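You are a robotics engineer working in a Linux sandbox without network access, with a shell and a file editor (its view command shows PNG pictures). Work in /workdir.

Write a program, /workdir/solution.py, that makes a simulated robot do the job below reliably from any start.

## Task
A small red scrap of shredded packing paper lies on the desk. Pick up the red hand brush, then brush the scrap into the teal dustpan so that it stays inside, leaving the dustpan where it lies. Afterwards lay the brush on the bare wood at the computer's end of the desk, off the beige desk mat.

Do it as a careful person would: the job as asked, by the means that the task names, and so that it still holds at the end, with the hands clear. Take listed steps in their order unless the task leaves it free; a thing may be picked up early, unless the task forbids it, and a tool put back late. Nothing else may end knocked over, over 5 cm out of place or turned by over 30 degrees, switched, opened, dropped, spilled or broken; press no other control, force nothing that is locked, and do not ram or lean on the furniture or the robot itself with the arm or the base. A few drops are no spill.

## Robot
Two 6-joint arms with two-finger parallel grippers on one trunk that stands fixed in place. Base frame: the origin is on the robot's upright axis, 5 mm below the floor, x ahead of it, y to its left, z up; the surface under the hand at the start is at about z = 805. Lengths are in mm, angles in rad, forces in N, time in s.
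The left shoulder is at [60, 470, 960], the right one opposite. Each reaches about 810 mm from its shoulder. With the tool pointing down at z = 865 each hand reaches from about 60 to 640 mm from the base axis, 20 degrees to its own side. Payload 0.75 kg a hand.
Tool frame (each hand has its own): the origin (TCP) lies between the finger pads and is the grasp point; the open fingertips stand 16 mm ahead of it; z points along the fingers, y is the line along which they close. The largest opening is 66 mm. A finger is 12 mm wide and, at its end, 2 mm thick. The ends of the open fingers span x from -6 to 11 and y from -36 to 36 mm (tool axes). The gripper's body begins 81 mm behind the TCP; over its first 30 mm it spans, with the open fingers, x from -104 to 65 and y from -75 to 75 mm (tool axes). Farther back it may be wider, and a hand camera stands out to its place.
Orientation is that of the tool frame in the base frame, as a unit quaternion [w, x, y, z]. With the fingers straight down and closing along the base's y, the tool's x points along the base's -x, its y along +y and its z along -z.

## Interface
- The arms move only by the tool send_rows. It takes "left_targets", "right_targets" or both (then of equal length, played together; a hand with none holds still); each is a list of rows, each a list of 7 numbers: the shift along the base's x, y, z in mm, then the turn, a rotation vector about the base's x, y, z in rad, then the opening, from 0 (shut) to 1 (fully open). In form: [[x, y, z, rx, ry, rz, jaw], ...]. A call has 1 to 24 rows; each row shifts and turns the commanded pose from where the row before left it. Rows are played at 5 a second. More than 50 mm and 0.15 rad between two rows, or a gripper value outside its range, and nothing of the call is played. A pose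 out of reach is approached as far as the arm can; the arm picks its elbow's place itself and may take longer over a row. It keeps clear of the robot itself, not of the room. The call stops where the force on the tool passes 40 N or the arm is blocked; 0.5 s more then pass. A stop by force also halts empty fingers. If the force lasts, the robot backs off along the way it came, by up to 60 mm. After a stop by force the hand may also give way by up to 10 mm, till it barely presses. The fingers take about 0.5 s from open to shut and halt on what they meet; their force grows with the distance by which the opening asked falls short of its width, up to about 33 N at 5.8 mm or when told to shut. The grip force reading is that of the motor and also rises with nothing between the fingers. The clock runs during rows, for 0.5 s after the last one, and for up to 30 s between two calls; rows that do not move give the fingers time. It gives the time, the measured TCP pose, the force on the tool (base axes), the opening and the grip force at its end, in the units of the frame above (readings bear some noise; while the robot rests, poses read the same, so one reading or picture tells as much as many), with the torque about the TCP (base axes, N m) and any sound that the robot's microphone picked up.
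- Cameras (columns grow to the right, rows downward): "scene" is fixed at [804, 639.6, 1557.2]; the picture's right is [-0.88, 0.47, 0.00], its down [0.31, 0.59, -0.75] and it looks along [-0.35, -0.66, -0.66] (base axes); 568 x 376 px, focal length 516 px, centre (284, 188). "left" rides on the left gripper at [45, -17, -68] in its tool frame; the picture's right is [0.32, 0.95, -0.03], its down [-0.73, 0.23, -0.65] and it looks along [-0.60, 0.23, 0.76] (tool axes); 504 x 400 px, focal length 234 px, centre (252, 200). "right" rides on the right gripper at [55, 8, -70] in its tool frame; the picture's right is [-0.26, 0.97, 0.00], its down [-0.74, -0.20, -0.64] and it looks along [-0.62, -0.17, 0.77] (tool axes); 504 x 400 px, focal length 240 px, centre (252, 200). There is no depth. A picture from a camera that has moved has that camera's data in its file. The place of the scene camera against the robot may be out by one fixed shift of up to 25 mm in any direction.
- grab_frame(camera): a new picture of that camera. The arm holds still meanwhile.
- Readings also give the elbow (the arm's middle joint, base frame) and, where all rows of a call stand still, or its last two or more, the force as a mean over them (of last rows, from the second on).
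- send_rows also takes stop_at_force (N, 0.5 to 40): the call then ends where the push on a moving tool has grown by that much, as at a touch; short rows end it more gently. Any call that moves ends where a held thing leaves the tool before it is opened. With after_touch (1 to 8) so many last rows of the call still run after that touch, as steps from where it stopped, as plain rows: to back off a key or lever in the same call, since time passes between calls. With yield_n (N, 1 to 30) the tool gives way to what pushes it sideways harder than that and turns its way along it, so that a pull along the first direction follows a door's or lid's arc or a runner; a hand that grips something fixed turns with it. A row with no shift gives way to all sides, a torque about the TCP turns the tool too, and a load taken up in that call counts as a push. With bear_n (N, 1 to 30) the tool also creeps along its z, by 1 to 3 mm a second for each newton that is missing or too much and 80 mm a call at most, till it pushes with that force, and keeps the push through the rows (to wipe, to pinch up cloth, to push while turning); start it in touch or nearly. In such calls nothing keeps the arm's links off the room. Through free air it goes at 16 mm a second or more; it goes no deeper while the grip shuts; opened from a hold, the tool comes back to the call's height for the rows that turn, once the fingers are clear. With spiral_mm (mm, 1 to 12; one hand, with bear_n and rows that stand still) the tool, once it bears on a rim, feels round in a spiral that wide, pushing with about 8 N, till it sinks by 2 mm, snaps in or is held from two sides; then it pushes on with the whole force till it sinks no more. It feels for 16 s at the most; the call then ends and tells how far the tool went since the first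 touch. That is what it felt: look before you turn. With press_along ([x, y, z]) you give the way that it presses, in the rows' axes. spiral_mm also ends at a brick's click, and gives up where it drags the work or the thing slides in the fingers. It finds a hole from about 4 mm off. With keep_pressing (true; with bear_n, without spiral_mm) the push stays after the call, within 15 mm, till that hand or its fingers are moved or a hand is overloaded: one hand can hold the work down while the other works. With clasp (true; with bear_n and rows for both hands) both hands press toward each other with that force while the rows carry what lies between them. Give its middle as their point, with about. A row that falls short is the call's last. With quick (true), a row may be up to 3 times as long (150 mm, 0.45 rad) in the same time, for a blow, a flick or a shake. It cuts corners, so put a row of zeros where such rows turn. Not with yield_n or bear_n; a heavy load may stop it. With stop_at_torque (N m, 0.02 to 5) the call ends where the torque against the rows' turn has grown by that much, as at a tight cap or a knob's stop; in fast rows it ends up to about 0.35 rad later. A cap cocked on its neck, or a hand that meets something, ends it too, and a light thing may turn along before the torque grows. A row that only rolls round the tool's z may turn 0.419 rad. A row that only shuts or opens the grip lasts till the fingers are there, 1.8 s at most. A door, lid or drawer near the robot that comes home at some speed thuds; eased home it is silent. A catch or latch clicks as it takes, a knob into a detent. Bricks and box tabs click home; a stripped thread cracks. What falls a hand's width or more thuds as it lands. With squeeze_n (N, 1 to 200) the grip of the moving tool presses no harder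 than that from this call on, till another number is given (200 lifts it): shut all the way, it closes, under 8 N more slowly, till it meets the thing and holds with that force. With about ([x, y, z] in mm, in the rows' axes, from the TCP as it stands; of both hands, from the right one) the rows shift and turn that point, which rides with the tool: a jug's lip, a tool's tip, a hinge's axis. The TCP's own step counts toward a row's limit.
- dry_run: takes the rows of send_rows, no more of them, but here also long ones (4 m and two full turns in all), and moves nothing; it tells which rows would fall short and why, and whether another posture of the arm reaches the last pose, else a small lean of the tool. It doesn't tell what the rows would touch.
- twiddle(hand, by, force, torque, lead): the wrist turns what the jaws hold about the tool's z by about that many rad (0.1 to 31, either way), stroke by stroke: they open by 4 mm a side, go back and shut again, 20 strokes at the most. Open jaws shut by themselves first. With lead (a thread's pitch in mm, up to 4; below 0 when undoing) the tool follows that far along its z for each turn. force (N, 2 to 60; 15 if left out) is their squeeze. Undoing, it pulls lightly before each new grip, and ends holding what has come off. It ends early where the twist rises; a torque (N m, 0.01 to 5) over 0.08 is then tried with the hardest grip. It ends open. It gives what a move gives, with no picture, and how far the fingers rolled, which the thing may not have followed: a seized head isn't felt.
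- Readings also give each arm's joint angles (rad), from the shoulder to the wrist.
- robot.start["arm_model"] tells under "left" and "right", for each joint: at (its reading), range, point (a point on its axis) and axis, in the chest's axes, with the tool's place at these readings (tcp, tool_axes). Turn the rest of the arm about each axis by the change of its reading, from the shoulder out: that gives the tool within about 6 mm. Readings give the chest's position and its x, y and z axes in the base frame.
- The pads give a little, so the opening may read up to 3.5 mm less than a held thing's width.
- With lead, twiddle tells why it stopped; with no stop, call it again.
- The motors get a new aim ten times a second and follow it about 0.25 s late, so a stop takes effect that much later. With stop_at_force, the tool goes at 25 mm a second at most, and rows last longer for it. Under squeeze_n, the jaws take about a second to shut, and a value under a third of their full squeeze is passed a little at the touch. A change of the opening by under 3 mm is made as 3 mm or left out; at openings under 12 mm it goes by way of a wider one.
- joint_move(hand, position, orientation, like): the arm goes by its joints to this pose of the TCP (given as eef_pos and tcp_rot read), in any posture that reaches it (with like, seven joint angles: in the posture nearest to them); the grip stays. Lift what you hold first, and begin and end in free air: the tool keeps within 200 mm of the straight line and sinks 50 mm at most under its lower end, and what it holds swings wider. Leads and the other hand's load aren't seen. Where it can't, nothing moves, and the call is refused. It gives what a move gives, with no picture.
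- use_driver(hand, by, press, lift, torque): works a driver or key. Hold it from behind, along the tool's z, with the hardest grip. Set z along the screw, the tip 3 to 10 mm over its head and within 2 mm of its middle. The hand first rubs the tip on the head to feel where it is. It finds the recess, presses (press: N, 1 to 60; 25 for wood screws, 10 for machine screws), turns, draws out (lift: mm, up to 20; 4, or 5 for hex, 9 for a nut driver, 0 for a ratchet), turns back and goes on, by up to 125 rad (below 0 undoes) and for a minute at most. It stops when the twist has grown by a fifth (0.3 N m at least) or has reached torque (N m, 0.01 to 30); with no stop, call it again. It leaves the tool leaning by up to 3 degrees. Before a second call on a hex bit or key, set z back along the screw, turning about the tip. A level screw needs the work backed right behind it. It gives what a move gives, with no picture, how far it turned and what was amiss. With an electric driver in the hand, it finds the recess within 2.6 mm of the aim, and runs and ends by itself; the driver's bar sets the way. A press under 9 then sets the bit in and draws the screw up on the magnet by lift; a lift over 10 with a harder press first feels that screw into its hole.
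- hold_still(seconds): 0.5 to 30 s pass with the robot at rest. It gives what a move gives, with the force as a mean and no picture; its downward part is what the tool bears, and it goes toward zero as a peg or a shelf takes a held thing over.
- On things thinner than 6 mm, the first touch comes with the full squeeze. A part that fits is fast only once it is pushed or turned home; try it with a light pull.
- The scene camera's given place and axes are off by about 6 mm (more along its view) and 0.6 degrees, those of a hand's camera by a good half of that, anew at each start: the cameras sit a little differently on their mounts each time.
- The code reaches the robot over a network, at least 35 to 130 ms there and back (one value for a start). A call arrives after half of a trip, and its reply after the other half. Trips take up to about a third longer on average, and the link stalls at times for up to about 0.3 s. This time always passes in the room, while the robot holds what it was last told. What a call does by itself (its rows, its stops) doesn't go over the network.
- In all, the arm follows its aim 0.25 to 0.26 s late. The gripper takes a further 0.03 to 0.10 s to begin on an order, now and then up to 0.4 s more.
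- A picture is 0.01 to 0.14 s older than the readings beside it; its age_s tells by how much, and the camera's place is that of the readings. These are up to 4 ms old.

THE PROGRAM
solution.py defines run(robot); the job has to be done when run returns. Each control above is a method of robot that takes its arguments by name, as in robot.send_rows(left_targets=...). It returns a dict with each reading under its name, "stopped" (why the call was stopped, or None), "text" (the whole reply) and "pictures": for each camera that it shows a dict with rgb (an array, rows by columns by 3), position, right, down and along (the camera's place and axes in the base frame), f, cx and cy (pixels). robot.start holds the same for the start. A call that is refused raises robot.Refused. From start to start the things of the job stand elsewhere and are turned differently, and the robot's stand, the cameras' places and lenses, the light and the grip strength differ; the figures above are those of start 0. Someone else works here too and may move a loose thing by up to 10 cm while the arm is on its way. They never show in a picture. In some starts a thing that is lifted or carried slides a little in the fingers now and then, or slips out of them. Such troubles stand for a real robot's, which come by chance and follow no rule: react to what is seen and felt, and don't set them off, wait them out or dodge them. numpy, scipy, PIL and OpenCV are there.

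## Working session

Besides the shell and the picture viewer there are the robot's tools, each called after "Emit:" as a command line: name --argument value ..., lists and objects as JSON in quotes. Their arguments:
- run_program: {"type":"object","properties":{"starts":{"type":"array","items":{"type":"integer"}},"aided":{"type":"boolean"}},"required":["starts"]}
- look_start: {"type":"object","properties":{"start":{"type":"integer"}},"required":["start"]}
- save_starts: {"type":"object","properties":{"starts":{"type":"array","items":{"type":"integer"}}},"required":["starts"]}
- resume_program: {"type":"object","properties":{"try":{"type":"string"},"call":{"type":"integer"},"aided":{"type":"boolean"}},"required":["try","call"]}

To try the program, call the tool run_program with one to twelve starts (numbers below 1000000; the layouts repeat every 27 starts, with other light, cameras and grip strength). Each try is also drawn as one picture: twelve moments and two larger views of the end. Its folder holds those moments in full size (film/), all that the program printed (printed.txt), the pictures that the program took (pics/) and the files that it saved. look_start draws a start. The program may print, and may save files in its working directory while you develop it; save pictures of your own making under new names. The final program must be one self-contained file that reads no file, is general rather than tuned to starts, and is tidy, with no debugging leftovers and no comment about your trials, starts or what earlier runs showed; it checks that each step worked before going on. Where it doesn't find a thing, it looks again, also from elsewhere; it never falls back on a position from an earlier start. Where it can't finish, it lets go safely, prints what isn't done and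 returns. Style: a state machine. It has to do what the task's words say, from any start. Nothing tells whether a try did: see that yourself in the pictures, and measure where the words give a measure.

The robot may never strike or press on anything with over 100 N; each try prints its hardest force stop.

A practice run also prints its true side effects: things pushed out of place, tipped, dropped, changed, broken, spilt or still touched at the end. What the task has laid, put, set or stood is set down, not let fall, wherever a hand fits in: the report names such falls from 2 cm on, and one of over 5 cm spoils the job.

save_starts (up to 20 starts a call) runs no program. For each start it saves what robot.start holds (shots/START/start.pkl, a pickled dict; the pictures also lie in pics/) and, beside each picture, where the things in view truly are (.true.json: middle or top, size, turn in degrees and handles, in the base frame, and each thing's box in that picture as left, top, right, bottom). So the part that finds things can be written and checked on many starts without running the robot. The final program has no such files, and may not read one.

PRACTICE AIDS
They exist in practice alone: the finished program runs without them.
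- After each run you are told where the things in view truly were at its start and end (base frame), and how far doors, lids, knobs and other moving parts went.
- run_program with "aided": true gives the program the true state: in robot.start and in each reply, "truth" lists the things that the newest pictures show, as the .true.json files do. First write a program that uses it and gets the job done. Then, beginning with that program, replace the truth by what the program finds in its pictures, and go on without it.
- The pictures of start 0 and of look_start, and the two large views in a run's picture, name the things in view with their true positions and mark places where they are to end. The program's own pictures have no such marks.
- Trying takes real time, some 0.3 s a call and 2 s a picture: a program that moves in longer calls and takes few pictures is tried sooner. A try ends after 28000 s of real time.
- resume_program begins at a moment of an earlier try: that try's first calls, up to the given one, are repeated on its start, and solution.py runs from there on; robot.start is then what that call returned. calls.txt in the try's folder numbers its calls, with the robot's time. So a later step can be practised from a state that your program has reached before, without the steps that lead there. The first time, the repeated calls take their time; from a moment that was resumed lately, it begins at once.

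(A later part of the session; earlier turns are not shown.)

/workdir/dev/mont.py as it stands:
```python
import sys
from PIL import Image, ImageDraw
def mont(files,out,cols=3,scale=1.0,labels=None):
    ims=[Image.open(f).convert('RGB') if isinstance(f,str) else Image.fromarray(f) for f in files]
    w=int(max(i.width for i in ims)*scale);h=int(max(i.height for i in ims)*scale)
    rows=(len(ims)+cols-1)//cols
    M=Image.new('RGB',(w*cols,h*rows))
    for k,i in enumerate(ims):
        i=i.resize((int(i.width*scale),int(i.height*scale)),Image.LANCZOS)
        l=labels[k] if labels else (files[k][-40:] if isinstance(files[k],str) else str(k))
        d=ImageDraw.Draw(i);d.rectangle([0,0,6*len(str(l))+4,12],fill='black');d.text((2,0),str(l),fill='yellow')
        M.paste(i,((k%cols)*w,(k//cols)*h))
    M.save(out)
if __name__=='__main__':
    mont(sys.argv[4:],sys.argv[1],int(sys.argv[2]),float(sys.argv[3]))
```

```bash
cd /workdir && cat src/20_view.py src/30_world.py
```

```text
# ---------------------------------------------------------------- pictures

def loft(sections, chamfer):
    """The corners of a convex part, from its sections (x, half width, bottom, top)."""
    flat = 1 - chamfer
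    ring = {(a * y, b * z) for y, z in ((1, flat), (flat, 1)) for a in (-1, 1) for b in (-1, 1)}
    return np.array([[x, y * half, (low + high + z * (high - low)) / 2]
                     for x, half, low, high in sections for y, z in sorted(ring)], float)


# The dustpan's origin is the middle of its lip, and x leads into it.
# The brush's origin, its tip, is the front edge of its bristles, and x leads ahead.
SHAPES = {
    "pan": [("teal", loft([(3, 122, 0, 2), (161, 122, 0, 47), (215, 122, 0, 48)], 0)),
            ("teal", loft([(206, 12, 32, 52), (333, 10, 44, 62), (341, 3, 52, 54)], 0.55)),
            ("dark", loft([(0, 121, 1, 1.5), (45, 121, 6, 7)], 0))],
    "brush": [("red", loft([(2, 13, 46, 59), (-35, 17, 45, 60), (-156, 17.5, 46, 58)], 0.3)),
              ("red", loft([(-133, 11.5, 48, 68), (-265, 10, 55, 78), (-278, 5, 63, 71)], 0.5))],
}


class View:
    """A picture, split into the colours that matter."""

    def __init__(self, camera, picture, arms):
        self.camera = camera
        self.joints = {hand: arm.joints for hand, arm in arms.items()}
        axes = np.array([picture["right"], picture["down"], picture["along"]]).T
        self.mount = frame(Rotation.from_matrix(axes).as_matrix(), picture["position"])
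        if camera in arms:
            self.mount = np.linalg.inv(arms[camera].measured) @ self.mount
        self.focal = picture["f"]
        self.centre = np.array([picture["cx"], picture["cy"]]) - 0.5
        rgb = cv2.GaussianBlur(np.asarray(picture["rgb"], np.float32), (0, 0), 0.7)
        value = rgb.max(2)
        grey = (value < 0.45 * np.percentile(value, 85)) & (np.ptp(rgb, axis=2) < 0.25 * value)
        if grey.sum() > 2000:
            cast = rgb[grey].mean(0)
            rgb *= cast.mean() / cast
        self.rgb = rgb
        self.white = np.percentile(rgb.max(2), 85)
        logs = np.log(rgb + 8)
        self.red, self.yellow = logs[..., 0] - logs[..., 1], logs[..., 1] - logs[..., 2]
        self.masks = {
            "teal": (self.red < -0.16) & (self.yellow > -0.1 + 0.2 * self.red),
            "red": self.red - 0.5 * np.maximum(self.yellow, 0) > 0.36,
            "dark": (rgb.max(2) < 0.52 * self.white) & (np.abs(self.red) < 0.16),
        }
        self.outlines = {colour: self.outline(mask) for colour, mask in self.masks.items()}

    def project(self, points):
        """The pixels of points in the camera's frame."""
        return self.centre + self.focal * points[..., :2] / np.maximum(points[..., 2:], 10)

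    def on_plane(self, camera, pixels, height):
        """Where the rays through pixels meet a level plane."""
        flat = (np.asarray(pixels, float) - self.centre) / self.focal
        rays = flat @ camera[:3, :2].T + camera[:3, 2]
        return camera[:2, 3] + rays[..., :2] * (height - camera[2, 3]) / np.minimum(rays[..., 2:], -0.05)

    @staticmethod
    def sample(image, pixels):
        pixels = pixels.astype(np.float32)
        return cv2.remap(image.astype(np.float32), pixels[..., 0], pixels[..., 1], cv2.INTER_LINEAR)

    def outline(self, mask):
        """Points and outward normals where a mask borders on something bright."""
        contours = cv2.findContours(mask.astype(np.uint8), cv2.RETR_LIST, cv2.CHAIN_APPROX_NONE)[0]
        kept = [contour[::2, 0] for contour in contours if len(contour) > 50]
        if not kept:
            return np.zeros((0, 2)), np.zeros((0, 2))
        points = np.vstack(kept)
        slope = np.stack(np.gradient(cv2.GaussianBlur(mask.astype(np.float32), (0, 0), 1.5))[::-1], -1)
        normals = -slope[points[:, 1], points[:, 0]]
        normals /= length(normals)[:, None] + 1e-6
        offsets = np.linspace(-2, 3, 11)
        profile = self.sample(self.rgb, points[:, None] + offsets[:, None] * normals[:, None])
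        inner, outer = profile[:, :1], profile[:, -1:]
        contrast = ((outer - inner) ** 2).sum(2)
        share = np.clip(((profile - inner) * (outer - inner)).sum(2) / (contrast + 1), 0, 1)
        points = points + normals * (3.25 - 0.5 * share.sum(1))[:, None]
        clear = (outer.max((1, 2)) > 0.52 * self.white) & (contrast[:, 0] > (0.2 * self.white) ** 2)
        return points[clear], normals[clear]

    def silhouette(self, shape, pose):
        image = np.zeros(self.red.shape, np.uint8)
        for _, corners in shape:
            cv2.fillConvexPoly(image, cv2.convexHull(self.project(apply(pose, corners)).round().astype(np.int32)), 1)
        return image

    def match(self, shape, colour, pose):
        """Pair each outline point with the nearest edge of a shape that faces the same way.

        Gives the distances to those edges, their parts across the edges, and how those
        parts change with a step of the shape.
        """
        points, normals = self.outlines[colour]
        hulls = [corners[cv2.convexHull(self.project(apply(pose, corners)).astype(np.float32),
                                        returnPoints=False)[:, 0]]
                 for part_colour, corners in shape if part_colour == colour]
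        starts = apply(pose, np.vstack(hulls))
        ends = apply(pose, np.vstack([np.roll(hull, -1, 0) for hull in hulls]))
        edges = self.project(ends) - self.project(starts)
        outward = edges[:, ::-1] * [1, -1] / (length(edges)[:, None] + 1e-6)
        offset = points[:, None] - self.project(starts)
        along = np.clip((offset * edges).sum(2) / (length(edges) ** 2 + 1e-6), 0, 1)
        distance = length(offset - along[..., None] * edges) + 1e3 * (normals @ outward.T < 0.8)
        each, nearest = np.arange(len(points)), distance.argmin(1)
        starts, ends, outward = starts[nearest], ends[nearest], outward[nearest]
        share = along[each, nearest, None]
        share = share * starts[:, 2:] / (share * starts[:, 2:] + (1 - share) * ends[:, 2:])
        spots = starts + share * (ends - starts)
        depth = np.maximum(spots[:, 2:], 10)
        pull = (np.c_[outward, -(outward * spots[:, :2] / depth).sum(1)] * self.focal / depth) @ pose[:3, :3]
        slope = np.c_[pull, np.cross(apply(np.linalg.inv(pose), spots), pull)]
        return distance[each, nearest], (offset[each, nearest] * outward).sum(1), slope

    def fit(self, shape, pose, spread):
        """Fit a shape to the outlines, from a pose in the camera's frame with that covariance."""
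        step, stiffness = np.zeros(6), np.linalg.inv(spread)
        colour = shape[0][0]
        for gate in (45, 35, 25, 18, 12, 8, 6, 4, 3, 3):
            information, force = np.zeros((6, 6)), -stiffness @ step
            for each in {part[0] for part in shape} if gate <= 6 else [colour]:
                distance, error, slope = self.match(shape, each, pose @ nudge(step))
                weight = np.maximum(1 - (distance / gate) ** 2, 0) ** 2 / max(2.0, gate / 3) ** 2
                information += slope.T * weight @ slope
                force += slope.T * weight @ error
            step = step + np.linalg.solve(information + stiffness, force)
        pose = pose @ nudge(step)
        hits = (self.match(shape, colour, pose)[0] < 2).sum()
        zone = cv2.dilate(self.silhouette(shape, pose), np.ones((25, 25), np.uint8))
        nearby = self.sample(zone, self.outlines[colour][0][None]).sum() if hits else 1
        hull = cv2.convexHull(self.project(apply(pose, np.vstack([part[1] for part in shape]))).astype(np.float32))
        return Fit(step, information, hits, hits / max(nearby, 1), 2.2 * hits / cv2.arcLength(hull, True),
                   np.sqrt(step @ stiffness @ step))


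@dataclass
class Fit:
    step: np.ndarray
    information: np.ndarray
    hits: int           # outline points that lie on the shape
    agreement: float    # their share of the outline points round about
    coverage: float     # the share of the shape's outline that they cover
    surprise: float     # the step, in standard deviations

    @property
    def good(self):
        return self.hits >= 30 and self.agreement > 0.6 and self.surprise < 7


# ---------------------------------------------------------------- what is known

def pan_floor(local):
    """The height of the dustpan's ramp and floor at points of its own frame."""
    depth, across = local[..., 0], local[..., 1]
    return np.where(depth < 45, depth * 0.17, 5.0) * ((depth > 0) & (depth < 215) & (np.abs(across) < 122))


@dataclass
class Edge:
    """A straight border of the bare wood."""

    inward: np.ndarray
    offset: float

    def room(self, points):
        return points[..., :2] @ self.inward - self.offset


@dataclass
class Scrap:
    place: np.ndarray
    half: np.ndarray    # from its middle to one end

    def extent(self, way):
        return np.abs(way @ self.half) + 2.5


class World:
    """A Kalman filter over the errors of arms and cameras and the places of things."""

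    SPREADS = {
        "left": [0.02, 0.012, 0.012, 0.04, 0.04, 0.03], "left camera": [3.5] * 3 + [0.006] * 3,
        "right": [0.02, 0.012, 0.012, 0.04, 0.04, 0.03], "right camera": [3.5] * 3 + [0.006] * 3,
        "scene camera": [14] * 3 + [0.01] * 3,
        "shake": [0.7] * 3 + [0.002] * 3,       # of a single picture
        "desk": [12],                           # height
        "pan": [30, 30, 10],                    # x, y, heading
        "brush": [30, 30, 10, 1.5],             # x, y, heading, height over the desk
        "grip": [4, 1.5, 3, 1.0, 2.0],          # the TCP in the brush's frame, its skew and lean
        "rise": [3],                            # of the held brush's tip over the desk
    }

    def __init__(self, arms):
        self.arms = arms
        ends = np.cumsum([len(spread) for spread in self.SPREADS.values()])
        self.index = {name: slice(end - len(spread), end) for (name, spread), end in zip(self.SPREADS.items(), ends)}
        self.state, self.covariance = np.zeros(ends[-1]), np.zeros((ends[-1], ends[-1]))
        for name in self.SPREADS:
            self.reset(name, 0)
        self.reset("desk", 802)
        self.known = set()
        self.held = False
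        self.front = self.mat = self.back = None

    def __getitem__(self, name):
        return self.state[self.index[name]]

    def reset(self, name, value):
        block = self.index[name]
        self.state[block] = value
        self.covariance[block] = self.covariance[:, block] = 0
        self.loosen(name, self.SPREADS[name])

    def loosen(self, name, spread):
        self.covariance[self.index[name], self.index[name]] += np.diag(np.square(spread))

    @property
    def desk(self):
        return self["desk"][0]

    def tool(self, hand, joints):
        return self.arms[hand].forward(joints + self[hand])

    def camera(self, view):
        base = self.tool(view.camera, view.joints[view.camera]) if view.camera in self.arms else np.eye(4)
        return base @ view.mount @ nudge(self[view.camera + " camera"] + self["shake"])

    def in_pan(self, points):
        x, y, heading = self["pan"]
        return (np.asarray(points)[..., :2] - [x, y]) @ direction([heading, heading + 90]).T

    def from_pan(self, local):
        x, y, heading = self["pan"]
        return np.asarray(local) @ direction([heading, heading + 90]) + [x, y]

    def floor(self, points):
        return np.maximum(pan_floor(self.in_pan(points)), 3.0 * (self.mat.room(points) < 0))

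    def skew(self):
        return attitude(self["grip"][3], 0, self["grip"][4])

    def held_brush(self, joints):
        """The pose of the brush that hinges in the left hand with its tip on the desk."""
        tool = self.tool("left", joints)
        axes, lever = tool[:3, :3] @ DOWN, self.skew() @ self["grip"][:3]
        up = axes[2]
        cosine, sine = up[0] * lever[0] + up[2] * lever[2], up[0] * lever[2] - up[2] * lever[0]
        height = tool[2, 3] - self.desk - self["rise"][0] - up[1] * lever[1]
        swing = np.arctan2(sine, cosine) - np.arccos(np.clip(height / np.hypot(sine, cosine), -1, 1))
        rotation = axes @ attitude(0, np.degrees(swing)) @ self.skew()
        return frame(rotation, tool[:3, 3] - rotation @ self["grip"][:3])

    def pose(self, thing, view=None):
        if thing == "brush" and self.held:
            return self.held_brush(view.joints["left"] if view else self.arms["left"].joints)
        x, y, heading, *height = self[thing]
        return frame(attitude(heading), [x, y, self.desk + sum(height)])

    def relative(self, thing, view):
        return np.linalg.inv(self.camera(view)) @ self.pose(thing, view)

    def measure(self, thing, view):
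        """Fit a thing near its expected place. Gives the fit and the estimate that would follow."""
        pose = self.relative(thing, view)
        back = np.linalg.inv(pose)
        slope = np.zeros((6, len(self.state)))
        for k in range(len(self.state)):
            self.state[k] += 1e-4
            slope[:, k] = difference(back @ self.relative(thing, view), np.eye(4)) / 1e-4
            self.state[k] -= 1e-4
        wobble = [0.5, 0.5, 0.5, 0.02, 0.006, 0.004] if thing == "brush" else [0.5] * 3 + [0.002] * 3
        spread = slope @ self.covariance @ slope.T + np.diag(np.square(wobble))
        fit = view.fit(SHAPES[thing], pose, spread)
        gain = self.covariance @ slope.T @ np.linalg.inv(spread)
        learnt = spread - np.linalg.inv(np.linalg.inv(spread) + fit.information)
        return fit, (self.state + gain @ fit.step, self.covariance - gain @ learnt @ gain.T)

    def guesses(self, thing, view):
        """Places on the desk at which a thing would best cover the patches of its colour."""
        shape, camera = SHAPES[thing], self.camera(view)
        mask, back = view.masks[shape[0][0]], np.linalg.inv(camera)
        worth = np.where(mask, 1.0, np.where(view.masks["dark"], -0.05, -0.7)).astype(np.float32)
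        middle = np.vstack([part[1] for part in shape[:2]]).mean(0) * [0.6 if thing == "pan" else 0.8, 0, 0.8]
        _, _, stats, centres = cv2.connectedComponentsWithStats(mask.astype(np.uint8))
        places = view.on_plane(camera, centres, self.desk + middle[2])
        patches = [k for k in np.argsort(-stats[:, 4]) if k and stats[k, 4] > 200 and 200 < length(places[k]) < 850]
        ranked = []
        for k in patches[:2]:
            for heading in range(-180, 180, 15):
                rotation, tries = attitude(heading), []
                for shift in [(x, y, 0) for x in (-70, -35, 0, 35, 70) for y in ((-50, 0, 50) if thing == "pan" else (0,))]:
                    x, y = places[k] - (rotation @ (middle + shift))[:2]
                    cover = view.silhouette(shape, back @ frame(rotation, [x, y, self.desk]))
                    tries.append((float(np.vdot(worth, cover)), x, y, heading))
                ranked.append(max(tries))
        return [guess[1:] for guess in sorted(ranked, reverse=True)[:6] if guess[0] > 0]

    def search(self, thing, view):
        """Look for a thing all over a picture. Gives the best sure fit and its estimate, or None."""
        before, found = (self.state, self.covariance), []
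        for guess in self.guesses(thing, view):
            self.state, self.covariance = before[0].copy(), before[1].copy()
            self.reset(thing, guess if thing == "pan" else [*guess, 1.5])
            self.state[self.index[thing]][:3] = self.measure(thing, view)[1][0][self.index[thing]][:3]
            found.append(self.measure(thing, view))
        self.state, self.covariance = before
        sure = [(fit, after) for fit, after in found if fit.good and fit.agreement > 0.75 and fit.coverage > 0.3]
        return max(sure, key=lambda entry: entry[0].hits, default=None)

    def learn(self, view, things=("pan", "brush")):
        """Take in a picture. Gives the things that it shows."""
        self.reset("shake", 0)
        for hand in self.arms:
            self.loosen(hand, [0.0005] * 6)
        if self.held:
            self.reset("rise", self.floor(self.pose("brush", view)[:2, 3]))
        seen = set()
        for thing in things:
            result = self.measure(thing, view) if thing in self.known else None
            if not (result and result[0].good):
                result = None if thing == "brush" and self.held else self.search(thing, view)
            if result:
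                self.state, self.covariance = result[1]
                seen.add(thing)
        self.known |= seen
        return seen

    def wood_seen(self, view, places):
        """How much like bare wood places of the desk look in a picture, and which of them it shows."""
        back = np.linalg.inv(self.camera(view))
        hidden = view.masks["dark"] | view.masks["red"] | (view.silhouette(SHAPES["pan"], self.relative("pan", view)) > 0)

        def at(image, points):
            spots = apply(back, np.concatenate([points, np.full(points.shape[:-1] + (1,), self.desk)], -1))
            return view.sample(image, view.project(spots)) * (spots[..., 2] > 50)

        ring = self.from_pan(direction(np.arange(0, 360, 2.0)) * [[[150]], [[170]], [[190]]] + [105, 0])
        warmth, hue = view.red + view.yellow, view.red - view.yellow
        usable = (at(~hidden, ring) > 0.99) & (at(warmth, ring) > 0.2)
        if usable.sum() < 20:
            return np.zeros((2, *places.shape[:-1]))
        wood = np.clip((warmth / np.median(at(warmth, ring)[usable]) - 0.55) / 0.25, 0, 1)
        wood *= np.clip(2 - np.abs(hue - np.median(at(hue, ring)[usable])) / 0.07, 0, 1)
        return at(wood * ~hidden, places), at(~hidden, places) + 0.15 * at(view.masks["dark"], places)

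    def map_desk(self, views):
        """Find the desk's front edge, the mat's edge and the foot of what stands at the back."""
        self.reset("shake", 0)
        middle, ticks = self.from_pan([105, 0]), np.arange(-450, 451, 2.0)
        places = middle + np.stack(np.meshgrid(ticks, ticks), -1)
        wood, shown = np.sum([self.wood_seen(view, places) for view in views], 0)
        wood = np.where(shown > 0.1, np.minimum(1.5 * wood / np.maximum(shown, 0.1), 1), np.nan)

        def best_edge(heading, nearest, farthest, span):
            inward, along = direction([heading, heading + 90])
            offsets = np.arange(-farthest - 8, -nearest + 8, 1.0)
            points = offsets[:, None, None] * inward + np.arange(*span, 3.0)[:, None] * along
            strip = ndimage.correlate1d(View.sample(wood, (points + 450) / 2), np.ones(7) / 7, axis=0)
            support = 3 * np.nansum(strip[8:] - strip[:-8], 1)
            return support.max(), Edge(inward, middle @ inward + offsets[4 + support.argmax()])

        corners = [(best_edge(heading, 100, 420, (-120, 330)), best_edge(heading - 90, 120, 420, (-250, 250)))
                   for heading in np.arange(-15, 15.1, 0.5)]
        front, mat = max(corners, key=lambda corner: corner[0][0] + corner[1][0])
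        ahead = bearing(front[1].inward)
        back = max((best_edge(ahead + 180 + skew, 100, 400, (-170, 70)) for skew in range(-12, 13)),
                   key=lambda edge: edge[0])
        self.front, self.mat, self.back = front[1], mat[1], back[1]
        self.debug = wood, (front[0], mat[0], back[0])
        return front[0] > 90 and mat[0] > 70 and back[0] > 40

    def scraps(self, view):
        """The red specks of a picture that have a scrap's size and lie on the desk."""
        camera = self.camera(view)
        redness = view.red - 0.5 * np.maximum(view.yellow, 0)
        around = cv2.medianBlur(np.clip(redness * 255, 0, 255).astype(np.uint8), 21) / 255
        count, labels = cv2.connectedComponents((redness > np.maximum(around + 0.14, 0.24)).astype(np.uint8))
        brush = cv2.dilate(view.silhouette(SHAPES["brush"], self.relative("brush", view)), np.ones((9, 9), np.uint8))
        found = []
        for label in np.flatnonzero(np.bincount(labels.ravel()) >= 10)[1:]:
            rows, columns = np.nonzero(labels == label)
            if brush[rows, columns].mean() > 0.3 or redness[rows, columns].max() < 0.36:
                continue
            pixels = np.c_[columns, rows]
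            height = self.desk + 2 + self.floor(view.on_plane(camera, pixels.mean(0), self.desk + 3))
            points = view.on_plane(camera, pixels, height)
            place = points.mean(0)
            variances, axes = np.linalg.eigh(np.cov(points.T))
            width, size = np.sqrt(12 * np.abs(variances))
            on_desk = min(self.front.room(place), self.back.room(place), self.mat.room(place) + 120,
                          460 - self.mat.room(place)) > 0
            if on_desk and 9 < size < 42 and width < 14:
                found.append(Scrap(place, axes[:, 1] * size / 2))
        return found
```

```bash
cd /workdir; cat dev/build.py; cat dev/rl.py; cat dev/e8.py; cat dev/truth.py
```

```text
import glob,sys,shutil
src=''.join(open(f).read() for f in sorted(glob.glob('/workdir/src/*.py')))
open('/workdir/dev/sweep.py','w').write(src)
if 'final' in sys.argv: open('/workdir/solution.py','w').write(src)
elif 'dev' in sys.argv: open('/workdir/solution.py','w').write(src+open('/workdir/dev/hook.py').read())
"replay logs"
import sys,pickle;sys.path.insert(0,'/workdir/dev')
import sweep
from sweep import *
from mont import mont
np.set_printoptions(precision=1,suppress=True,linewidth=200)
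class Rb: pass
def things(d):
    tr=d.get('truth') or []
    if isinstance(tr,dict): tr=tr['things']
    return {t['name']+('_top' if 'top' in t else ''):t for t in tr}
def load(run):
    L=pickle.load(open(f'/workdir/runs/{run}/log.pkl','rb'));st=int(run.split('start')[1])
    r=Rb();r.start=L[0];arms={h:Arm(r,h) for h in('left','right')};V=[];T={}
    for d in L:
        T.update(things(d))
        if 'left_eef_pos' in d: last=d
        pics={d['cam']:d['pic']} if 'pic' in d else d.get('pictures') or {}
        for c,p in pics.items():
            for a in arms.values(): a.read(last)
            v=View(c,p,arms);v.T=dict(T);v.raw=p['rgb'];v.width=last['left_grip_width'];V.append(v)
    return arms,V
def true_pan(T):
    P=T['dustpan'];z=T['standing desk right end_top']['top'][2];return frame(attitude(P['yaw']+180),[*(P['centre'][:2]+171.5*direction(P['yaw'])),z])
def true_brush(T):
    B=T['hand brush'];return frame(attitude(B['yaw']),[*(B['centre'][:2]+138*direction(B['yaw'])),B['centre'][2]-39])
def draw(v,poses):
    im=cv2.resize(v.raw,None,fx=2,fy=2)
    for c,col in(('teal',(0,255,0)),('red',(255,255,0))):
        for p in v.outlines[c][0]: cv2.circle(im,tuple((p*2+.5).round().astype(int)),1,col,-1)
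    for n,P in poses.items():
        for c,k in SHAPES[n]: cv2.polylines(im,[cv2.convexHull((v.project(apply(P,k))*2+.5).round().astype(np.int32))],True,(255,0,255),1)
    return im
def errs(w,T,held=False):
    o=[]
    for n,f in(('pan',true_pan),('brush',true_brush)):
        if n in w.known and not(held and n=='brush'):
            d=difference(w.pose(n),f(T));o.append(np.r_[d[:3],np.degrees(d[5])].round(1))
    return o
def edge_errs(w,T):
    D=T['standing desk right end_top'];R=attitude(D['yaw']+90)[:2,:2];P=lambda x,y:np.array(D['top'][:2])+R@[x,y]
    sh=w.pose('pan')@np.linalg.inv(true_pan(T));P2=lambda x,y:apply(sh,[*P(x,y),D['top'][2]])
    return np.array([w.front.room(P2(-262,-100)),w.front.room(P2(-262,200)),w.mat.room(P2(-190,220)),w.mat.room(P2(200,220)),w.back.room(P2(250,-50)),w.back.room(P2(250,100))]).round()
from rl import *
import time
ims=[]
for s in(0,3,16,25):
    a,V=load('011_start%d'%s);V=[v for v in V if v.width>60];w=World(a);t=time.time()
    for v in V:
        seen=w.learn(v)
        if s==25: print(v.camera,seen,*errs(w,v.T))
    print(s,time.time()-t,*errs(w,v.T),(w['left']*1000).round());t=time.time()
    print(w.map_desk(V),np.round(w.debug[1]),edge_errs(w,v.T),time.time()-t)
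    print([[((c.place-v.T['paper shred']['centre'][:2]).round().tolist(),round(2*length(c.half))) for c in w.scraps(v)] for v in V])
    ims.append(np.repeat((np.nan_to_num(w.debug[0],nan=.4)*255).astype(np.uint8).T[::-1,::-1,None],3,2))
mont(ims,'/workdir/dev/m.png',4,.8)
import json,pickle
import numpy as np
def truth(s):
    T={}
    for c in ['scene','left','right']:
        j=json.load(open(f'/workdir/shots/{s}/pics/000_{c}.true.json'))
        for t in j['things']:
            n=t['name']+('_top' if 'top' in t else '')
            T.setdefault(n,dict(t))
            if 'box' in t: T[n]['box_'+c]=t['box']
    return T
def start(s): return pickle.load(open(f'/workdir/shots/{s}/start.pkl','rb'))
if __name__=='__main__':
  names=set()
  import os
  for s in sorted(map(int,os.listdir('/workdir/shots'))):
    T=truth(s);d=start(s);names|=set(T)
    f=lambda t:(t.get('centre',t.get('top')),t['size'],t['yaw'])
    print(s,'B',*f(T['hand brush']),T['hand brush']['tilt'],'S',*f(T['paper shred']),'P',*f(T['dustpan_top']),'D',*f(T['standing desk right end_top']))
  print(names)
```

```bash
cd /workdir && cat dev/xlib.py dev/ylib.py dev/zlib_.py dev/wlib.py dev/vlib.py; cat solution.py; cat dev/mont.py dev/lay.py
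```

```text
import numpy as np, pickle, time, os
from scipy.spatial.transform import Rotation as Rot
np.set_printoptions(precision=1,suppress=True,linewidth=200)
def q2R(q): return Rot.from_quat([q[1],q[2],q[3],q[0]]).as_matrix()
def Rz(a): return Rot.from_rotvec([0,0,a]).as_matrix()
def Ry(a): return Rot.from_rotvec([0,a,0]).as_matrix()
def Rx(a): return Rot.from_rotvec([a,0,0]).as_matrix()
DOWN=np.diag([-1.,1,-1])
rad=np.radians
class X:
    def __init__(s,robot):
        s.r=robot;s.last=robot.start;s.log=[];s.T={}
        s.cp={h:np.array(s.last[h+'_eef_pos']) for h in('left','right')}
        s.cR={h:q2R(s.last[h+'_tcp_rot']) for h in('left','right')}
        s.jaw={h:1.0 if s.last[h+'_grip_width']>55 else 0.0 for h in('left','right')}
        s.note(s.last,'start')
    def note(s,o,tag):
        if 'left_eef_pos' in o: s.last=o
        tr=o.get('truth') or []
        if isinstance(tr,dict): tr=tr['things']
        for t in tr: s.T[t['name']+('_top' if 'top' in t else '')]=t
        d={k:v for k,v in o.items() if k!='pictures'}
        d['tag']=tag;d['cp']=dict(s.cp);d['cR']=dict(s.cR)
        s.log.append(d);return d
    def pos(s,h): return np.array(s.last[h+'_eef_pos'])
    def R(s,h): return q2R(s.last[h+'_tcp_rot'])
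    def F(s,h): return np.array(s.last[h+'_contact_force'])
    def go(s,h,p=None,R=None,jaw=None,step=30,turn=.12,hold=0,tag='',**kw):
        p=s.cp[h] if p is None else np.array(p,float);R=s.cR[h] if R is None else R
        if jaw is not None: s.jaw[h]=jaw
        d=p-s.cp[h];w=Rot.from_matrix(R@s.cR[h].T).as_rotvec()
        n=int(max(1,np.ceil(np.linalg.norm(d)/step),np.ceil(np.linalg.norm(w)/turn)))
        rows=[[*map(float,d/n),*map(float,w/n),s.jaw[h]]]*n+[[0,0,0,0,0,0,s.jaw[h]]]*hold
        s.cp[h]=p;s.cR[h]=R
        for i in range(0,len(rows),24):
            o=s.r.send_rows(**{h+'_targets':rows[i:i+24]},**kw);s.note(o,tag)
            if o['stopped']:
                print('STOP',o['stopped']);break
        return o
    def show(s,h,tag=''):
        e=Rot.from_matrix(s.R(h)@s.cR[h].T).as_rotvec()
        print(tag,'t',s.last['t'],'pos',s.pos(h),'err',s.pos(h)-s.cp[h],'rot',np.degrees(e),'F',s.F(h),'M',s.last[h+'_wrist_torque'],'w',s.last[h+'_grip_width'],s.last[h+'_finger_force'])
    def th(s,*names):
        for n in names:
            t=s.T.get(n)
            if t: print('    ',n,t['centre'],'yaw',t['yaw'],'tilt',t['tilt'],t['foot_top_z'],t.get('handles',''),t['size'])
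    def pic(s,c,tag=''):
        o=s.r.grab_frame(camera=c);d=s.note(o,tag);d['pic']=dict(o['pictures'][c]);d['cam']=c;return d['pic']
    def save(s): pickle.dump(s.log,open('log.pkl','wb'))
import sys;sys.path.insert(0,'/workdir/dev')
from xlib import *
from kin import *
D=np.array([.003,.021,.009,.006,.007,.003])
class Y(X):
    def __init__(s,robot,st=0):
        super().__init__(robot)
        from truth import start
        m=robot.start if 'arm_model' in robot.start else start(st)
        s.K={h:Kin(m,h) for h in('left','right')};s.sg={h:np.zeros(6) for h in s.K};s.b={h:np.zeros(6) for h in s.K}
        s.dp=dict(s.cp);s.dR=dict(s.cR)
    def q(s,h): return s.K[h].ik(s.pos(h),s.R(h),np.array(s.last[h+'_joint angles'])[Kin.J])[0]
    def jm(s,h,p=None,R=None):
        p=s.pos(h) if p is None else np.array(p,float);R=s.R(h) if R is None else R
        q=Rot.from_matrix(R).as_quat()
        o=s.r.joint_move(hand=h,position=[*map(float,p)],orientation=[float(q[i]) for i in(3,0,1,2)],like=list(s.last[h+'_joint angles']))
        s.cp[h]=s.dp[h]=p;s.cR[h]=s.dR[h]=R;s.note(o,'jm')
    def mv(s,h,p=None,R=None,step=20,turn=.08,gain=1,hold=0,**kw):
        K=s.K[h];p0=s.dp[h];R0=s.dR[h];p=p0 if p is None else np.array(p,float);R=R0 if R is None else R
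        w=R2rv(R@R0.T);n=int(max(1,np.ceil(np.linalg.norm(p-p0)/step),np.ceil(np.linalg.norm(w)/turn)))
        q=s.q(h);rows=[]
        for k in range(1,n+1):
            qn,e=K.ik(p0+(p-p0)*k/n,rv2R(w*k/n)@R0,q)
            if e>1: print('IK short',e)
            s.sg[h]=np.clip(s.sg[h]+(qn-q)/.001,-1,1);q=qn
            a,B=K.fk(q+s.b[h]+gain*D*s.sg[h])
            d=a-s.cp[h];v=R2rv(B@s.cR[h].T);m=int(max(np.linalg.norm(d)/49,np.linalg.norm(v)/.149))+1
            rows+=[[*map(float,d/m),*map(float,v/m),s.jaw[h]]]*m;s.cp[h]=a;s.cR[h]=B
        rows+=[[0,0,0,0,0,0,s.jaw[h]]]*hold
        s.dp[h]=p;s.dR[h]=R
        for i in range(0,len(rows),24):
            o=s.r.send_rows(**{h+'_targets':rows[i:i+24]},**kw);d=s.note(o,'mv')
            if o['stopped']: print('STOP',o['stopped']);break
        d['qd']=q;d['sg']=s.sg[h].copy();d['hand']=h;d['b']=s.b[h].copy()
        s.qe=s.q(h)-q
    def rep(s,h='left',tag=''):
        B=s.T['hand brush'];S=s.T['paper shred'];P=s.T['dustpan'];a=rad(B['yaw'])
        rel=Rz(a).T@(np.array(S['centre'])-B['centre'])
        i=lambda v:' '.join('%d'%round(k) for k in v)
        print(tag,'err',i(s.pos(h)-s.dp[h]),'qe',i(s.qe*1000),'F',i(s.F(h)),'| B',i(B['centre']+[B['yaw'],B['tilt'],B['foot_top_z'][0]]),'| S',i(S['centre']+[S['yaw'],S['tilt']]),'rel',i(rel[:2]),'| P',i(P['centre']+[P['yaw']]))
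    def sv(s,h,p=None,R=None,n=2,**kw):
        s.mv(h,p,R,**kw)
        for i in range(n):
            s.b[h]-=.8*s.qe
            if np.linalg.norm(s.pos(h)-s.dp[h])<2.5: break
            if i<n-1: s.mv(h)
from ylib import *
from scipy.optimize import least_squares
OFF={16:[12,7,-8,-48,13,0],0:[12,7,-8,-48,12,0],25:[-25,11,-26,25,66,0],3:[-15,5,-12,18,35,0]}
TIP=np.array([138,0,-39.])
def eul(R): return Rot.from_matrix(R).as_euler('ZYX',degrees=True)
def mkR(y,p=0,r=0): return Rot.from_euler('ZYX',[y,p,r],degrees=True).as_matrix()
class Z(Y):
    "left poses are true poses"
    def __init__(s,robot,st):
        super().__init__(robot,st);s.off=np.array(OFF[st])/1000
        from truth import truth
        s.z0=truth(st)['standing desk right end_top']['top'][2]
        s.dp['left'],s.dR['left']=s.tp();s.G=None;s.qe=np.zeros(6)
    def tp(s): return s.K['left'].fk(s.q('left')+s.off)
    def q(s,h): return Y.q(s,h)
    def mv(s,h,p=None,R=None,step=20,turn=.08,gain=1,hold=0,**kw):
        if h=='right': return Y.mv(s,h,p,R,step,turn,gain,hold,**kw)
        K=s.K[h];p0=s.dp[h];R0=s.dR[h];p=p0 if p is None else np.array(p,float);R=R0 if R is None else R
        w=R2rv(R@R0.T);n=int(max(1,np.ceil(np.linalg.norm(p-p0)/step),np.ceil(np.linalg.norm(w)/turn)))
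        q=s.q(h);rows=[];t=np.zeros(3) if s.G is None else s.G[0]
        for k in range(1,n+1):
            Rk=rv2R(w*k/n)@R0
            qn,e=K.ik(p0+R0@t+(p+R@t-p0-R0@t)*k/n-Rk@t,Rk,q+s.off);qn=qn-s.off
            if e>5: s.save();raise SystemError('IK short')
            s.sg[h]=np.clip(s.sg[h]+(qn-q)/.001,-1,1);q=qn
            a,B=K.fk(q+s.b[h]+gain*D*s.sg[h])
            d=a-s.cp[h];v=R2rv(B@s.cR[h].T);m=int(max(np.linalg.norm(d)/49,np.linalg.norm(v)/.149))+1
            rows+=[[*map(float,d/m),*map(float,v/m),s.jaw[h]]]*m;s.cp[h]=a;s.cR[h]=B
        rows+=[[0,0,0,0,0,0,s.jaw[h]]]*hold
        s.dp[h]=p;s.dR[h]=R
        for i in range(0,len(rows),24):
            o=s.r.send_rows(**{h+'_targets':rows[i:i+24]},**kw);d=s.note(o,'mv')
            if o['stopped']: s.save();raise SystemError(o['stopped'])
        d['qd']=q;d['sg']=s.sg[h].copy();d['hand']=h;d['b']=s.b[h].copy()
        s.qe=s.q(h)-q
    def sv(s,h,p=None,R=None,n=2,**kw):
        s.mv(h,p,R,**kw)
        for i in range(n):
            s.b[h]-=.6*s.qe
            if np.abs(s.qe).max()<.008: break
            if i<n-1: s.mv(h)
    def brush(s):
        B=s.T['hand brush'];p,R=s.tp()
        r0=0 if s.G is None else eul(R@s.G[1])[2]
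        def res(x):
            R=mkR(*x[3:]);c=x[:3];ext=np.abs(R[2])@[284,36,78]/2
            return np.r_[c-B['centre'],c+R@[-84.3,0,24]-B['handles'][0],(x[3]-B['yaw']+180)%360-180,np.degrees(np.arccos(R[2,2]))-B['tilt'],c[2]-ext-B['foot_top_z'][0],c[2]+ext-B['foot_top_z'][1],(x[5]-r0)*1]
        pit=np.degrees((B['handles'][0][2]-B['centre'][2]-24)/84)+.01
        x=least_squares(res,[*B['centre'],B['yaw'],pit,r0]).x;R=mkR(*x[3:])
        return x[:3]+R@TIP,R
    def regrip(s):
        p,R=s.tp();t,Q=s.brush();s.G=(R.T@(t-p),R.T@Q)
    def pose(s,p,yaw,pitch=0,roll=0):
        R=mkR(yaw,pitch,roll)@s.G[1].T
        return np.array(p)+[0,0,s.z0]-R@s.G[0],R
    def grasp(s,at,ang,dz=24,deep=0):
        B=s.T['hand brush'];Q=mkR(B['yaw']);R=Q@Ry(rad(-ang))@DOWN;g=B['centre']+Q@[at,0,dz]+deep*R[:,2]
        s.sv('left',g+[0,0,70],R,step=40,turn=.14);s.sv('left',g,n=3);s.go('left',jaw=0,hold=2);s.regrip()
    def S(s): return np.array(s.T['paper shred']['centre'][:2])
    def rep(s,tag=''):
        t,Q=s.brush();p,R=s.tp();S=s.T['paper shred'];P=s.T['dustpan'];e=eul(Q)
        rel=mkR(e[0]).T@(np.array(S['centre'])-t)
        i=lambda v:' '.join('%d'%round(k) for k in v)
        print(tag,'err',i(p-s.dp['left']),'Fz',i(s.F('left')[2:]),'| tip',i(t[:2]),'%.1f'%(t[2]-s.z0),'ypr',i(e),'| grip',i(Q.T@(p-t)),'%.1f'%eul(Q.T@R@DOWN)[1],'| S',i(S['centre']+[S['yaw'],S['tilt']]),'rel',i(rel[:2]),'| P',i(P['centre'][:2]+[P['yaw']]))
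    def tipgo(s,p,yaw,pitch,roll=0,tilt=25,step=10,z=0,**kw):
        "hinge mode: place the hand so that the tip lies at p"
        t,Q=s.brush();a,R=s.tp()
        if not hasattr(s,'g'): s.g=Q.T@(a-t)
        s.G=None
        s.mv('left',np.array([*p,s.z0+z])+mkR(yaw,0,roll)@Ry(rad(pitch))@s.g,mkR(yaw,0,roll)@Ry(rad(-tilt))@DOWN,step=step,**kw)
        s.b['left']-=.3*s.qe
        s.at=(np.array(p,float),yaw,pitch)
    def around(s,p,yaw,r=55):
        S=s.S();c=s.brush()[0][:2]-S;e=np.array(p)-S
        y0=eul(s.brush()[1])[0]
        a0=np.arctan2(c[1],c[0]);da=(np.arctan2(e[1],e[0])-a0+np.pi)%(2*np.pi)-np.pi
        n=int(max(abs(da)/.9,abs(yaw-y0)/20))+1
        for k in range(n+1):
            a=a0+da*k/n;s.tipgo(S+r*np.array([np.cos(a),np.sin(a)]),y0+(yaw-y0)*k/n,18,step=25)
    def rel(s):
        t,Q=s.brush();S=s.T['paper shred'];e=eul(Q)
        r=mkR(e[0]).T@(np.array(S['centre'])-t)
        return '(%d %d a%d t%d h%.0f)'%(round(r[0]),round(r[1]),(S['yaw']-e[0]+90)%180-90,S['tilt'],t[2]-s.z0)
    def push(s,yaw,phi,pitch,dist,con,roll=0,step=8,n=4,back=28):
        d=mkR(yaw+phi)[:2,0];S=s.S();p=S-mkR(yaw)[:2,:2]@con
        s.around(p-back*d,yaw);s.tipgo(p-back*d,yaw,pitch,roll);out=[s.rel(),'p%.1f'%eul(s.brush()[1])[1]]
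        for k in range(1,n+1):
            s.tipgo(p+d*dist*k/n,yaw,pitch,roll,step=step);out.append(s.rel())
        s.tipgo(p+d*(dist-30),yaw,pitch,roll)
        m=mkR(yaw+phi)[:2,:2].T@(s.S()-S);P=s.T['dustpan']
        print('phi',phi,'pitch',pitch,'moved',m.round(),'of',dist,*out,'S',s.T['paper shred']['centre'],'P',P['centre'][:2],P['yaw'])
    def to(s,yaw,goal,pitch,con,**kw):
        d=np.array(goal)-s.S();phi=(np.degrees(np.arctan2(d[1],d[0]))-yaw+180)%360-180
        s.push(yaw,round(phi),pitch,round(np.linalg.norm(d)),con,**kw)
from zlib_ import *
class W(Z):
    def __init__(s,robot,st,at=-25,ang=20):
        OFF.setdefault(st,[0]*6);super().__init__(robot,st);s.at_=at;s.ang=ang
    def pan(s):
        P=s.T['dustpan'];R=mkR(P['yaw']+180)[:2,:2];return np.array(P['centre'][:2])-171.5*R[:,0],R,(P['yaw']+360)%360-180
    def sp(s):
        o,R,y=s.pan();S=s.T['paper shred'];r=R.T@(s.S()-o)
        return '[%d %d z%d a%d t%d]'%(round(r[0]),round(r[1]),S['centre'][2]-s.z0,(S['yaw']-y)%180,S['tilt'])
    def sq(s,n): s.go('left',hold=1,squeeze_n=n)
    def put(s,p,z,yaw,pitch,roll=0,n=2,step=30):
        for i in range(n):
            s.regrip();s.mv('left',*s.pose([*p,z],yaw,pitch,roll),step=step,turn=.12);s.b['left']-=.4*s.qe
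    def up(s,z=25): s.mv('left',s.dp['left']+[0,0,z])
    def relang(s): return -eul(s.brush()[1].T@s.tp()[1]@DOWN)[1]
    def fix(s,home):
        t,Q=s.brush();g=Q.T@(s.tp()[0]-t)
        if abs(s.relang()-s.ang)>10 or abs(g[0]+138-s.at_)>25:
            s.up(30);s.put(home,30,-70,0,n=1);s.put(home,0,-70,0);s.go('left',jaw=1,hold=2);s.G=None;s.up(50);s.grasp(s.at_,s.ang);s.up()
    def stroke(s,yaw,d,pitch,con,dist,roll=0,step=10,press=0,hinge=True,back=25,n=1,rise=0,**kw):
        d=mkR(d)[:2,0];p=s.S()-mkR(yaw)[:2,:2]@con-back*d;h='left'
        low=max(0,-148*np.sin(rad(pitch)))
        s.put(p,low+25,yaw,pitch,roll,n=1);s.put(p,low+12,yaw,pitch,roll,n=1);s.put(p,low-press,yaw,pitch,roll,n=1,step=8)
        if hinge: s.sq(8)
        a=s.dp[h].copy();out=[s.sp(),s.rel()]
        for k in range(1,n+1):
            s.mv(h,a+np.r_[d*(dist+back),rise]*k/n,step=step,**kw);out+=[s.sp()+s.rel()]
        out.append('p%.0f'%eul(s.brush()[1])[1])
        if hinge: s.sq(200)
        s.up();return ' '.join(out)
    def reset(s,lat=0,dist=45):
        for i in range(3):
            o,R,y=s.pan();g=o+R@[-dist,lat];d=g-s.S();L=np.linalg.norm(d);a=np.degrees(np.arctan2(d[1],d[0]))
            if L<22: return
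            if -95<a<20: s.stroke(np.clip(a,-80,-20),a,12,[10,0],L)
            else: s.stroke(np.clip((a+360)%360-180,-90,-20),a,20,[-14,0],L,back=12)
    def trial(s,name,*a,**k):
        s.pic('right');o,R,y=s.pan();s.fix(o+R@[-60,140]);s.reset(k.pop('lat',0));o,R,y=s.pan()
        r=s.stroke(a[0]+y,a[1]+y,*a[2:],**k)
        print(name,r,'pan',(s.pan()[0]-o).round())
from wlib import *
class V(W):
    def tg(s,p,yaw,pitch,roll=0,**k):
        s.tipgo(p,yaw,pitch,roll,tilt=20,**k)
    def st(s,yaw,d,pitch,con,dist,roll=0,step=8,back=25,n=1):
        d=mkR(d)[:2,0];p=s.S()-mkR(yaw)[:2,:2]@con-back*d
        s.around(p,yaw,r=45);s.tg(p,yaw,0.5,0,step=15);s.tg(p,yaw,pitch,roll);out=[s.sp()];s.o0=s.pan()[0]
        for k in range(1,n+1):
            s.tg(p+d*(dist+back)*k/n,yaw,pitch,roll,step=step);out+=[s.sp()+s.rel()]
        out.append('p%.0f'%eul(s.brush()[1])[1]);s.o1=s.pan()[0]
        s.tg(p+d*(dist+back-30),yaw,pitch,roll)
        return ' '.join(out)
    def reset(s,lat=0,dist=40):
        for i in range(3):
            o,R,y=s.pan();g=o+R@[-dist,lat];d=g-s.S();L=np.linalg.norm(d);a=np.degrees(np.arctan2(d[1],d[0]));e=R.T@d
            if abs(e[0])<20 and abs(e[1])<30: return
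            if -110<a<-30: s.st(np.clip(a,-85,-45),a,12,[10,0],L,step=15)
            elif -30<=a<50: s.st(-80,a,3,[-20,15],L)
            else: s.st(np.clip((a+360)%360-180,-85,-45),a,15,[-16,0],L,back=12,step=15)
    def trial(s,yaw,d,pitch,cx,roll=0,step=8,lat=-30):
        o,R,y=s.pan();s.reset(lat);o,R,y=s.pan();dist=(45-(R.T@(s.S()-o))[0])/np.cos(rad(d))
        r=s.st(yaw+y,d+y,pitch,[cx,15],dist,roll,step,n=3 if step<10 else 1)
        print(yaw,d,'p',pitch,'cx',cx,'r',roll,'v',step,r,'pan',(s.o1-s.o0).round(),s.o1.round())
    def look(s,tgt,pos):
        d=np.r_[tgt,s.z0]-pos;az=np.degrees(np.arctan2(d[1],d[0]));el=np.degrees(np.arctan2(np.hypot(*d[:2]),-d[2]))
        s.mv('right',pos,mkR(az+10,35-el)@DOWN,step=40,turn=.14);s.pic('right')
    def seen(s): return any(t['name']=='paper shred' for t in s.last['truth'])
    def aim(s,g):
        o,R,y=s.pan();d=o+R@g-s.S();return np.degrees(np.arctan2(d[1],d[0])),np.linalg.norm(d)
import sys;sys.path.insert(0,'/workdir/dev')
from vlib import *
def run(robot):
    b=[t for t in robot.start['truth'] if t['name']=='hand brush'][0]['centre']
    x=V(robot,16 if b[1]<140 else 25,);h='left'
    x.look([400,0],[300,-200,1050])
    for at,tilt in[(-115,72),(-115,58),(-100,72),(-100,58)]:
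        x.G=None;x.__dict__.pop('g',0)
        x.grasp(at,45);t,Q=x.brush();y=eul(Q)[0];out=[]
        for p in(5,10,15,20,25,30,35,40):
            x.tipgo(t[:2],y,p,tilt=tilt);a,Q=x.brush();out.append('%d:p%.0f h%.0f'%(p,eul(Q)[1],a[2]-x.z0))
            if a[2]-x.z0>12: break
        x.mv(h,hold=15);a,Q=x.brush();print(at,tilt,*out,'later p%.0f h%.0f'%(eul(Q)[1],a[2]-x.z0),'q',x.q(h));x.pic('right');x.pic('left')
        x.tipgo(t[:2],y,0,tilt=45);x.rep()
        x.go(h,jaw=1,hold=2);x.G=None;x.up(50)
    x.save()
import sys
from PIL import Image, ImageDraw
def mont(files,out,cols=3,scale=1.0,labels=None):
    ims=[Image.open(f).convert('RGB') if isinstance(f,str) else Image.fromarray(f) for f in files]
    w=int(max(i.width for i in ims)*scale);h=int(max(i.height for i in ims)*scale)
    rows=(len(ims)+cols-1)//cols
    M=Image.new('RGB',(w*cols,h*rows))
    for k,i in enumerate(ims):
        i=i.resize((int(i.width*scale),int(i.height*scale)),Image.LANCZOS)
        l=labels[k] if labels else (files[k][-40:] if isinstance(files[k],str) else str(k))
        d=ImageDraw.Draw(i);d.rectangle([0,0,6*len(str(l))+4,12],fill='black');d.text((2,0),str(l),fill='yellow')
        M.paste(i,((k%cols)*w,(k//cols)*h))
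    M.save(out)
if __name__=='__main__':
    mont(sys.argv[4:],sys.argv[1],int(sys.argv[2]),float(sys.argv[3]))
import sys;sys.path.insert(0,'/workdir/dev')
from truth import *
from mont import mont
import cv2
def draw(s):
    T=truth(s);im=np.full((700,1000,3),255,np.uint8)
    f=lambda p:(int(550-p[1]),int(880-p[0]))
    def box(c,sz,yaw,col):
        b=np.radians(yaw);u=np.array([np.cos(b),np.sin(b)])*sz[0]/2;v=np.array([-np.sin(b),np.cos(b)])*sz[1]/2;c=np.array(c[:2])
        cv2.polylines(im,[np.array([f(q) for q in(c+u+v,c+u-v,c-u-v,c-u+v)])],True,col,3)
    D=T['standing desk right end_top'];a=np.radians(D['yaw']+90);o=np.array(D['top'][:2]);R=np.array([[np.cos(a),-np.sin(a)],[np.sin(a),np.cos(a)]])
    cv2.polylines(im,[np.array([f(o+R@q) for q in([-262,700],[-262,-215],[500,-215])])],False,(0,0,0),3)
    cv2.polylines(im,[np.array([f(o+R@q) for q in([-194,700],[-194,220],[206,220],[206,700])])],False,(150,150,0),3)
    box(o+R@[337,12],[170,200],D['yaw']+90,(0,0,255))
    P=T['dustpan'];Q=T['dustpan_top'];box(P['centre'],P['size'],P['yaw'],(150,220,220));box(Q['top'],Q['size'],Q['yaw'],(0,150,150))
    d=np.array(Q['top'][:2])-P['centre'][:2];d/=np.linalg.norm(d)
    cv2.arrowedLine(im,f(Q['top']),f(Q['top'][:2]+d*133),(0,150,150),3)
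    B=T['hand brush'];box(B['centre'],B['size'],B['yaw'],(255,0,0))
    cv2.circle(im,f(T['paper shred']['centre']),10,(255,0,0),-1)
    for y in(470,-470):
        for r in(590,800,950): cv2.circle(im,f([60,y]),r,(200,200,200),1)
    return im
if __name__=='__main__':
    ss=list(map(int,sys.argv[1:])) or list(range(27))
    mont([draw(s) for s in ss],'/workdir/dev/m.png',6,.3,ss)
```

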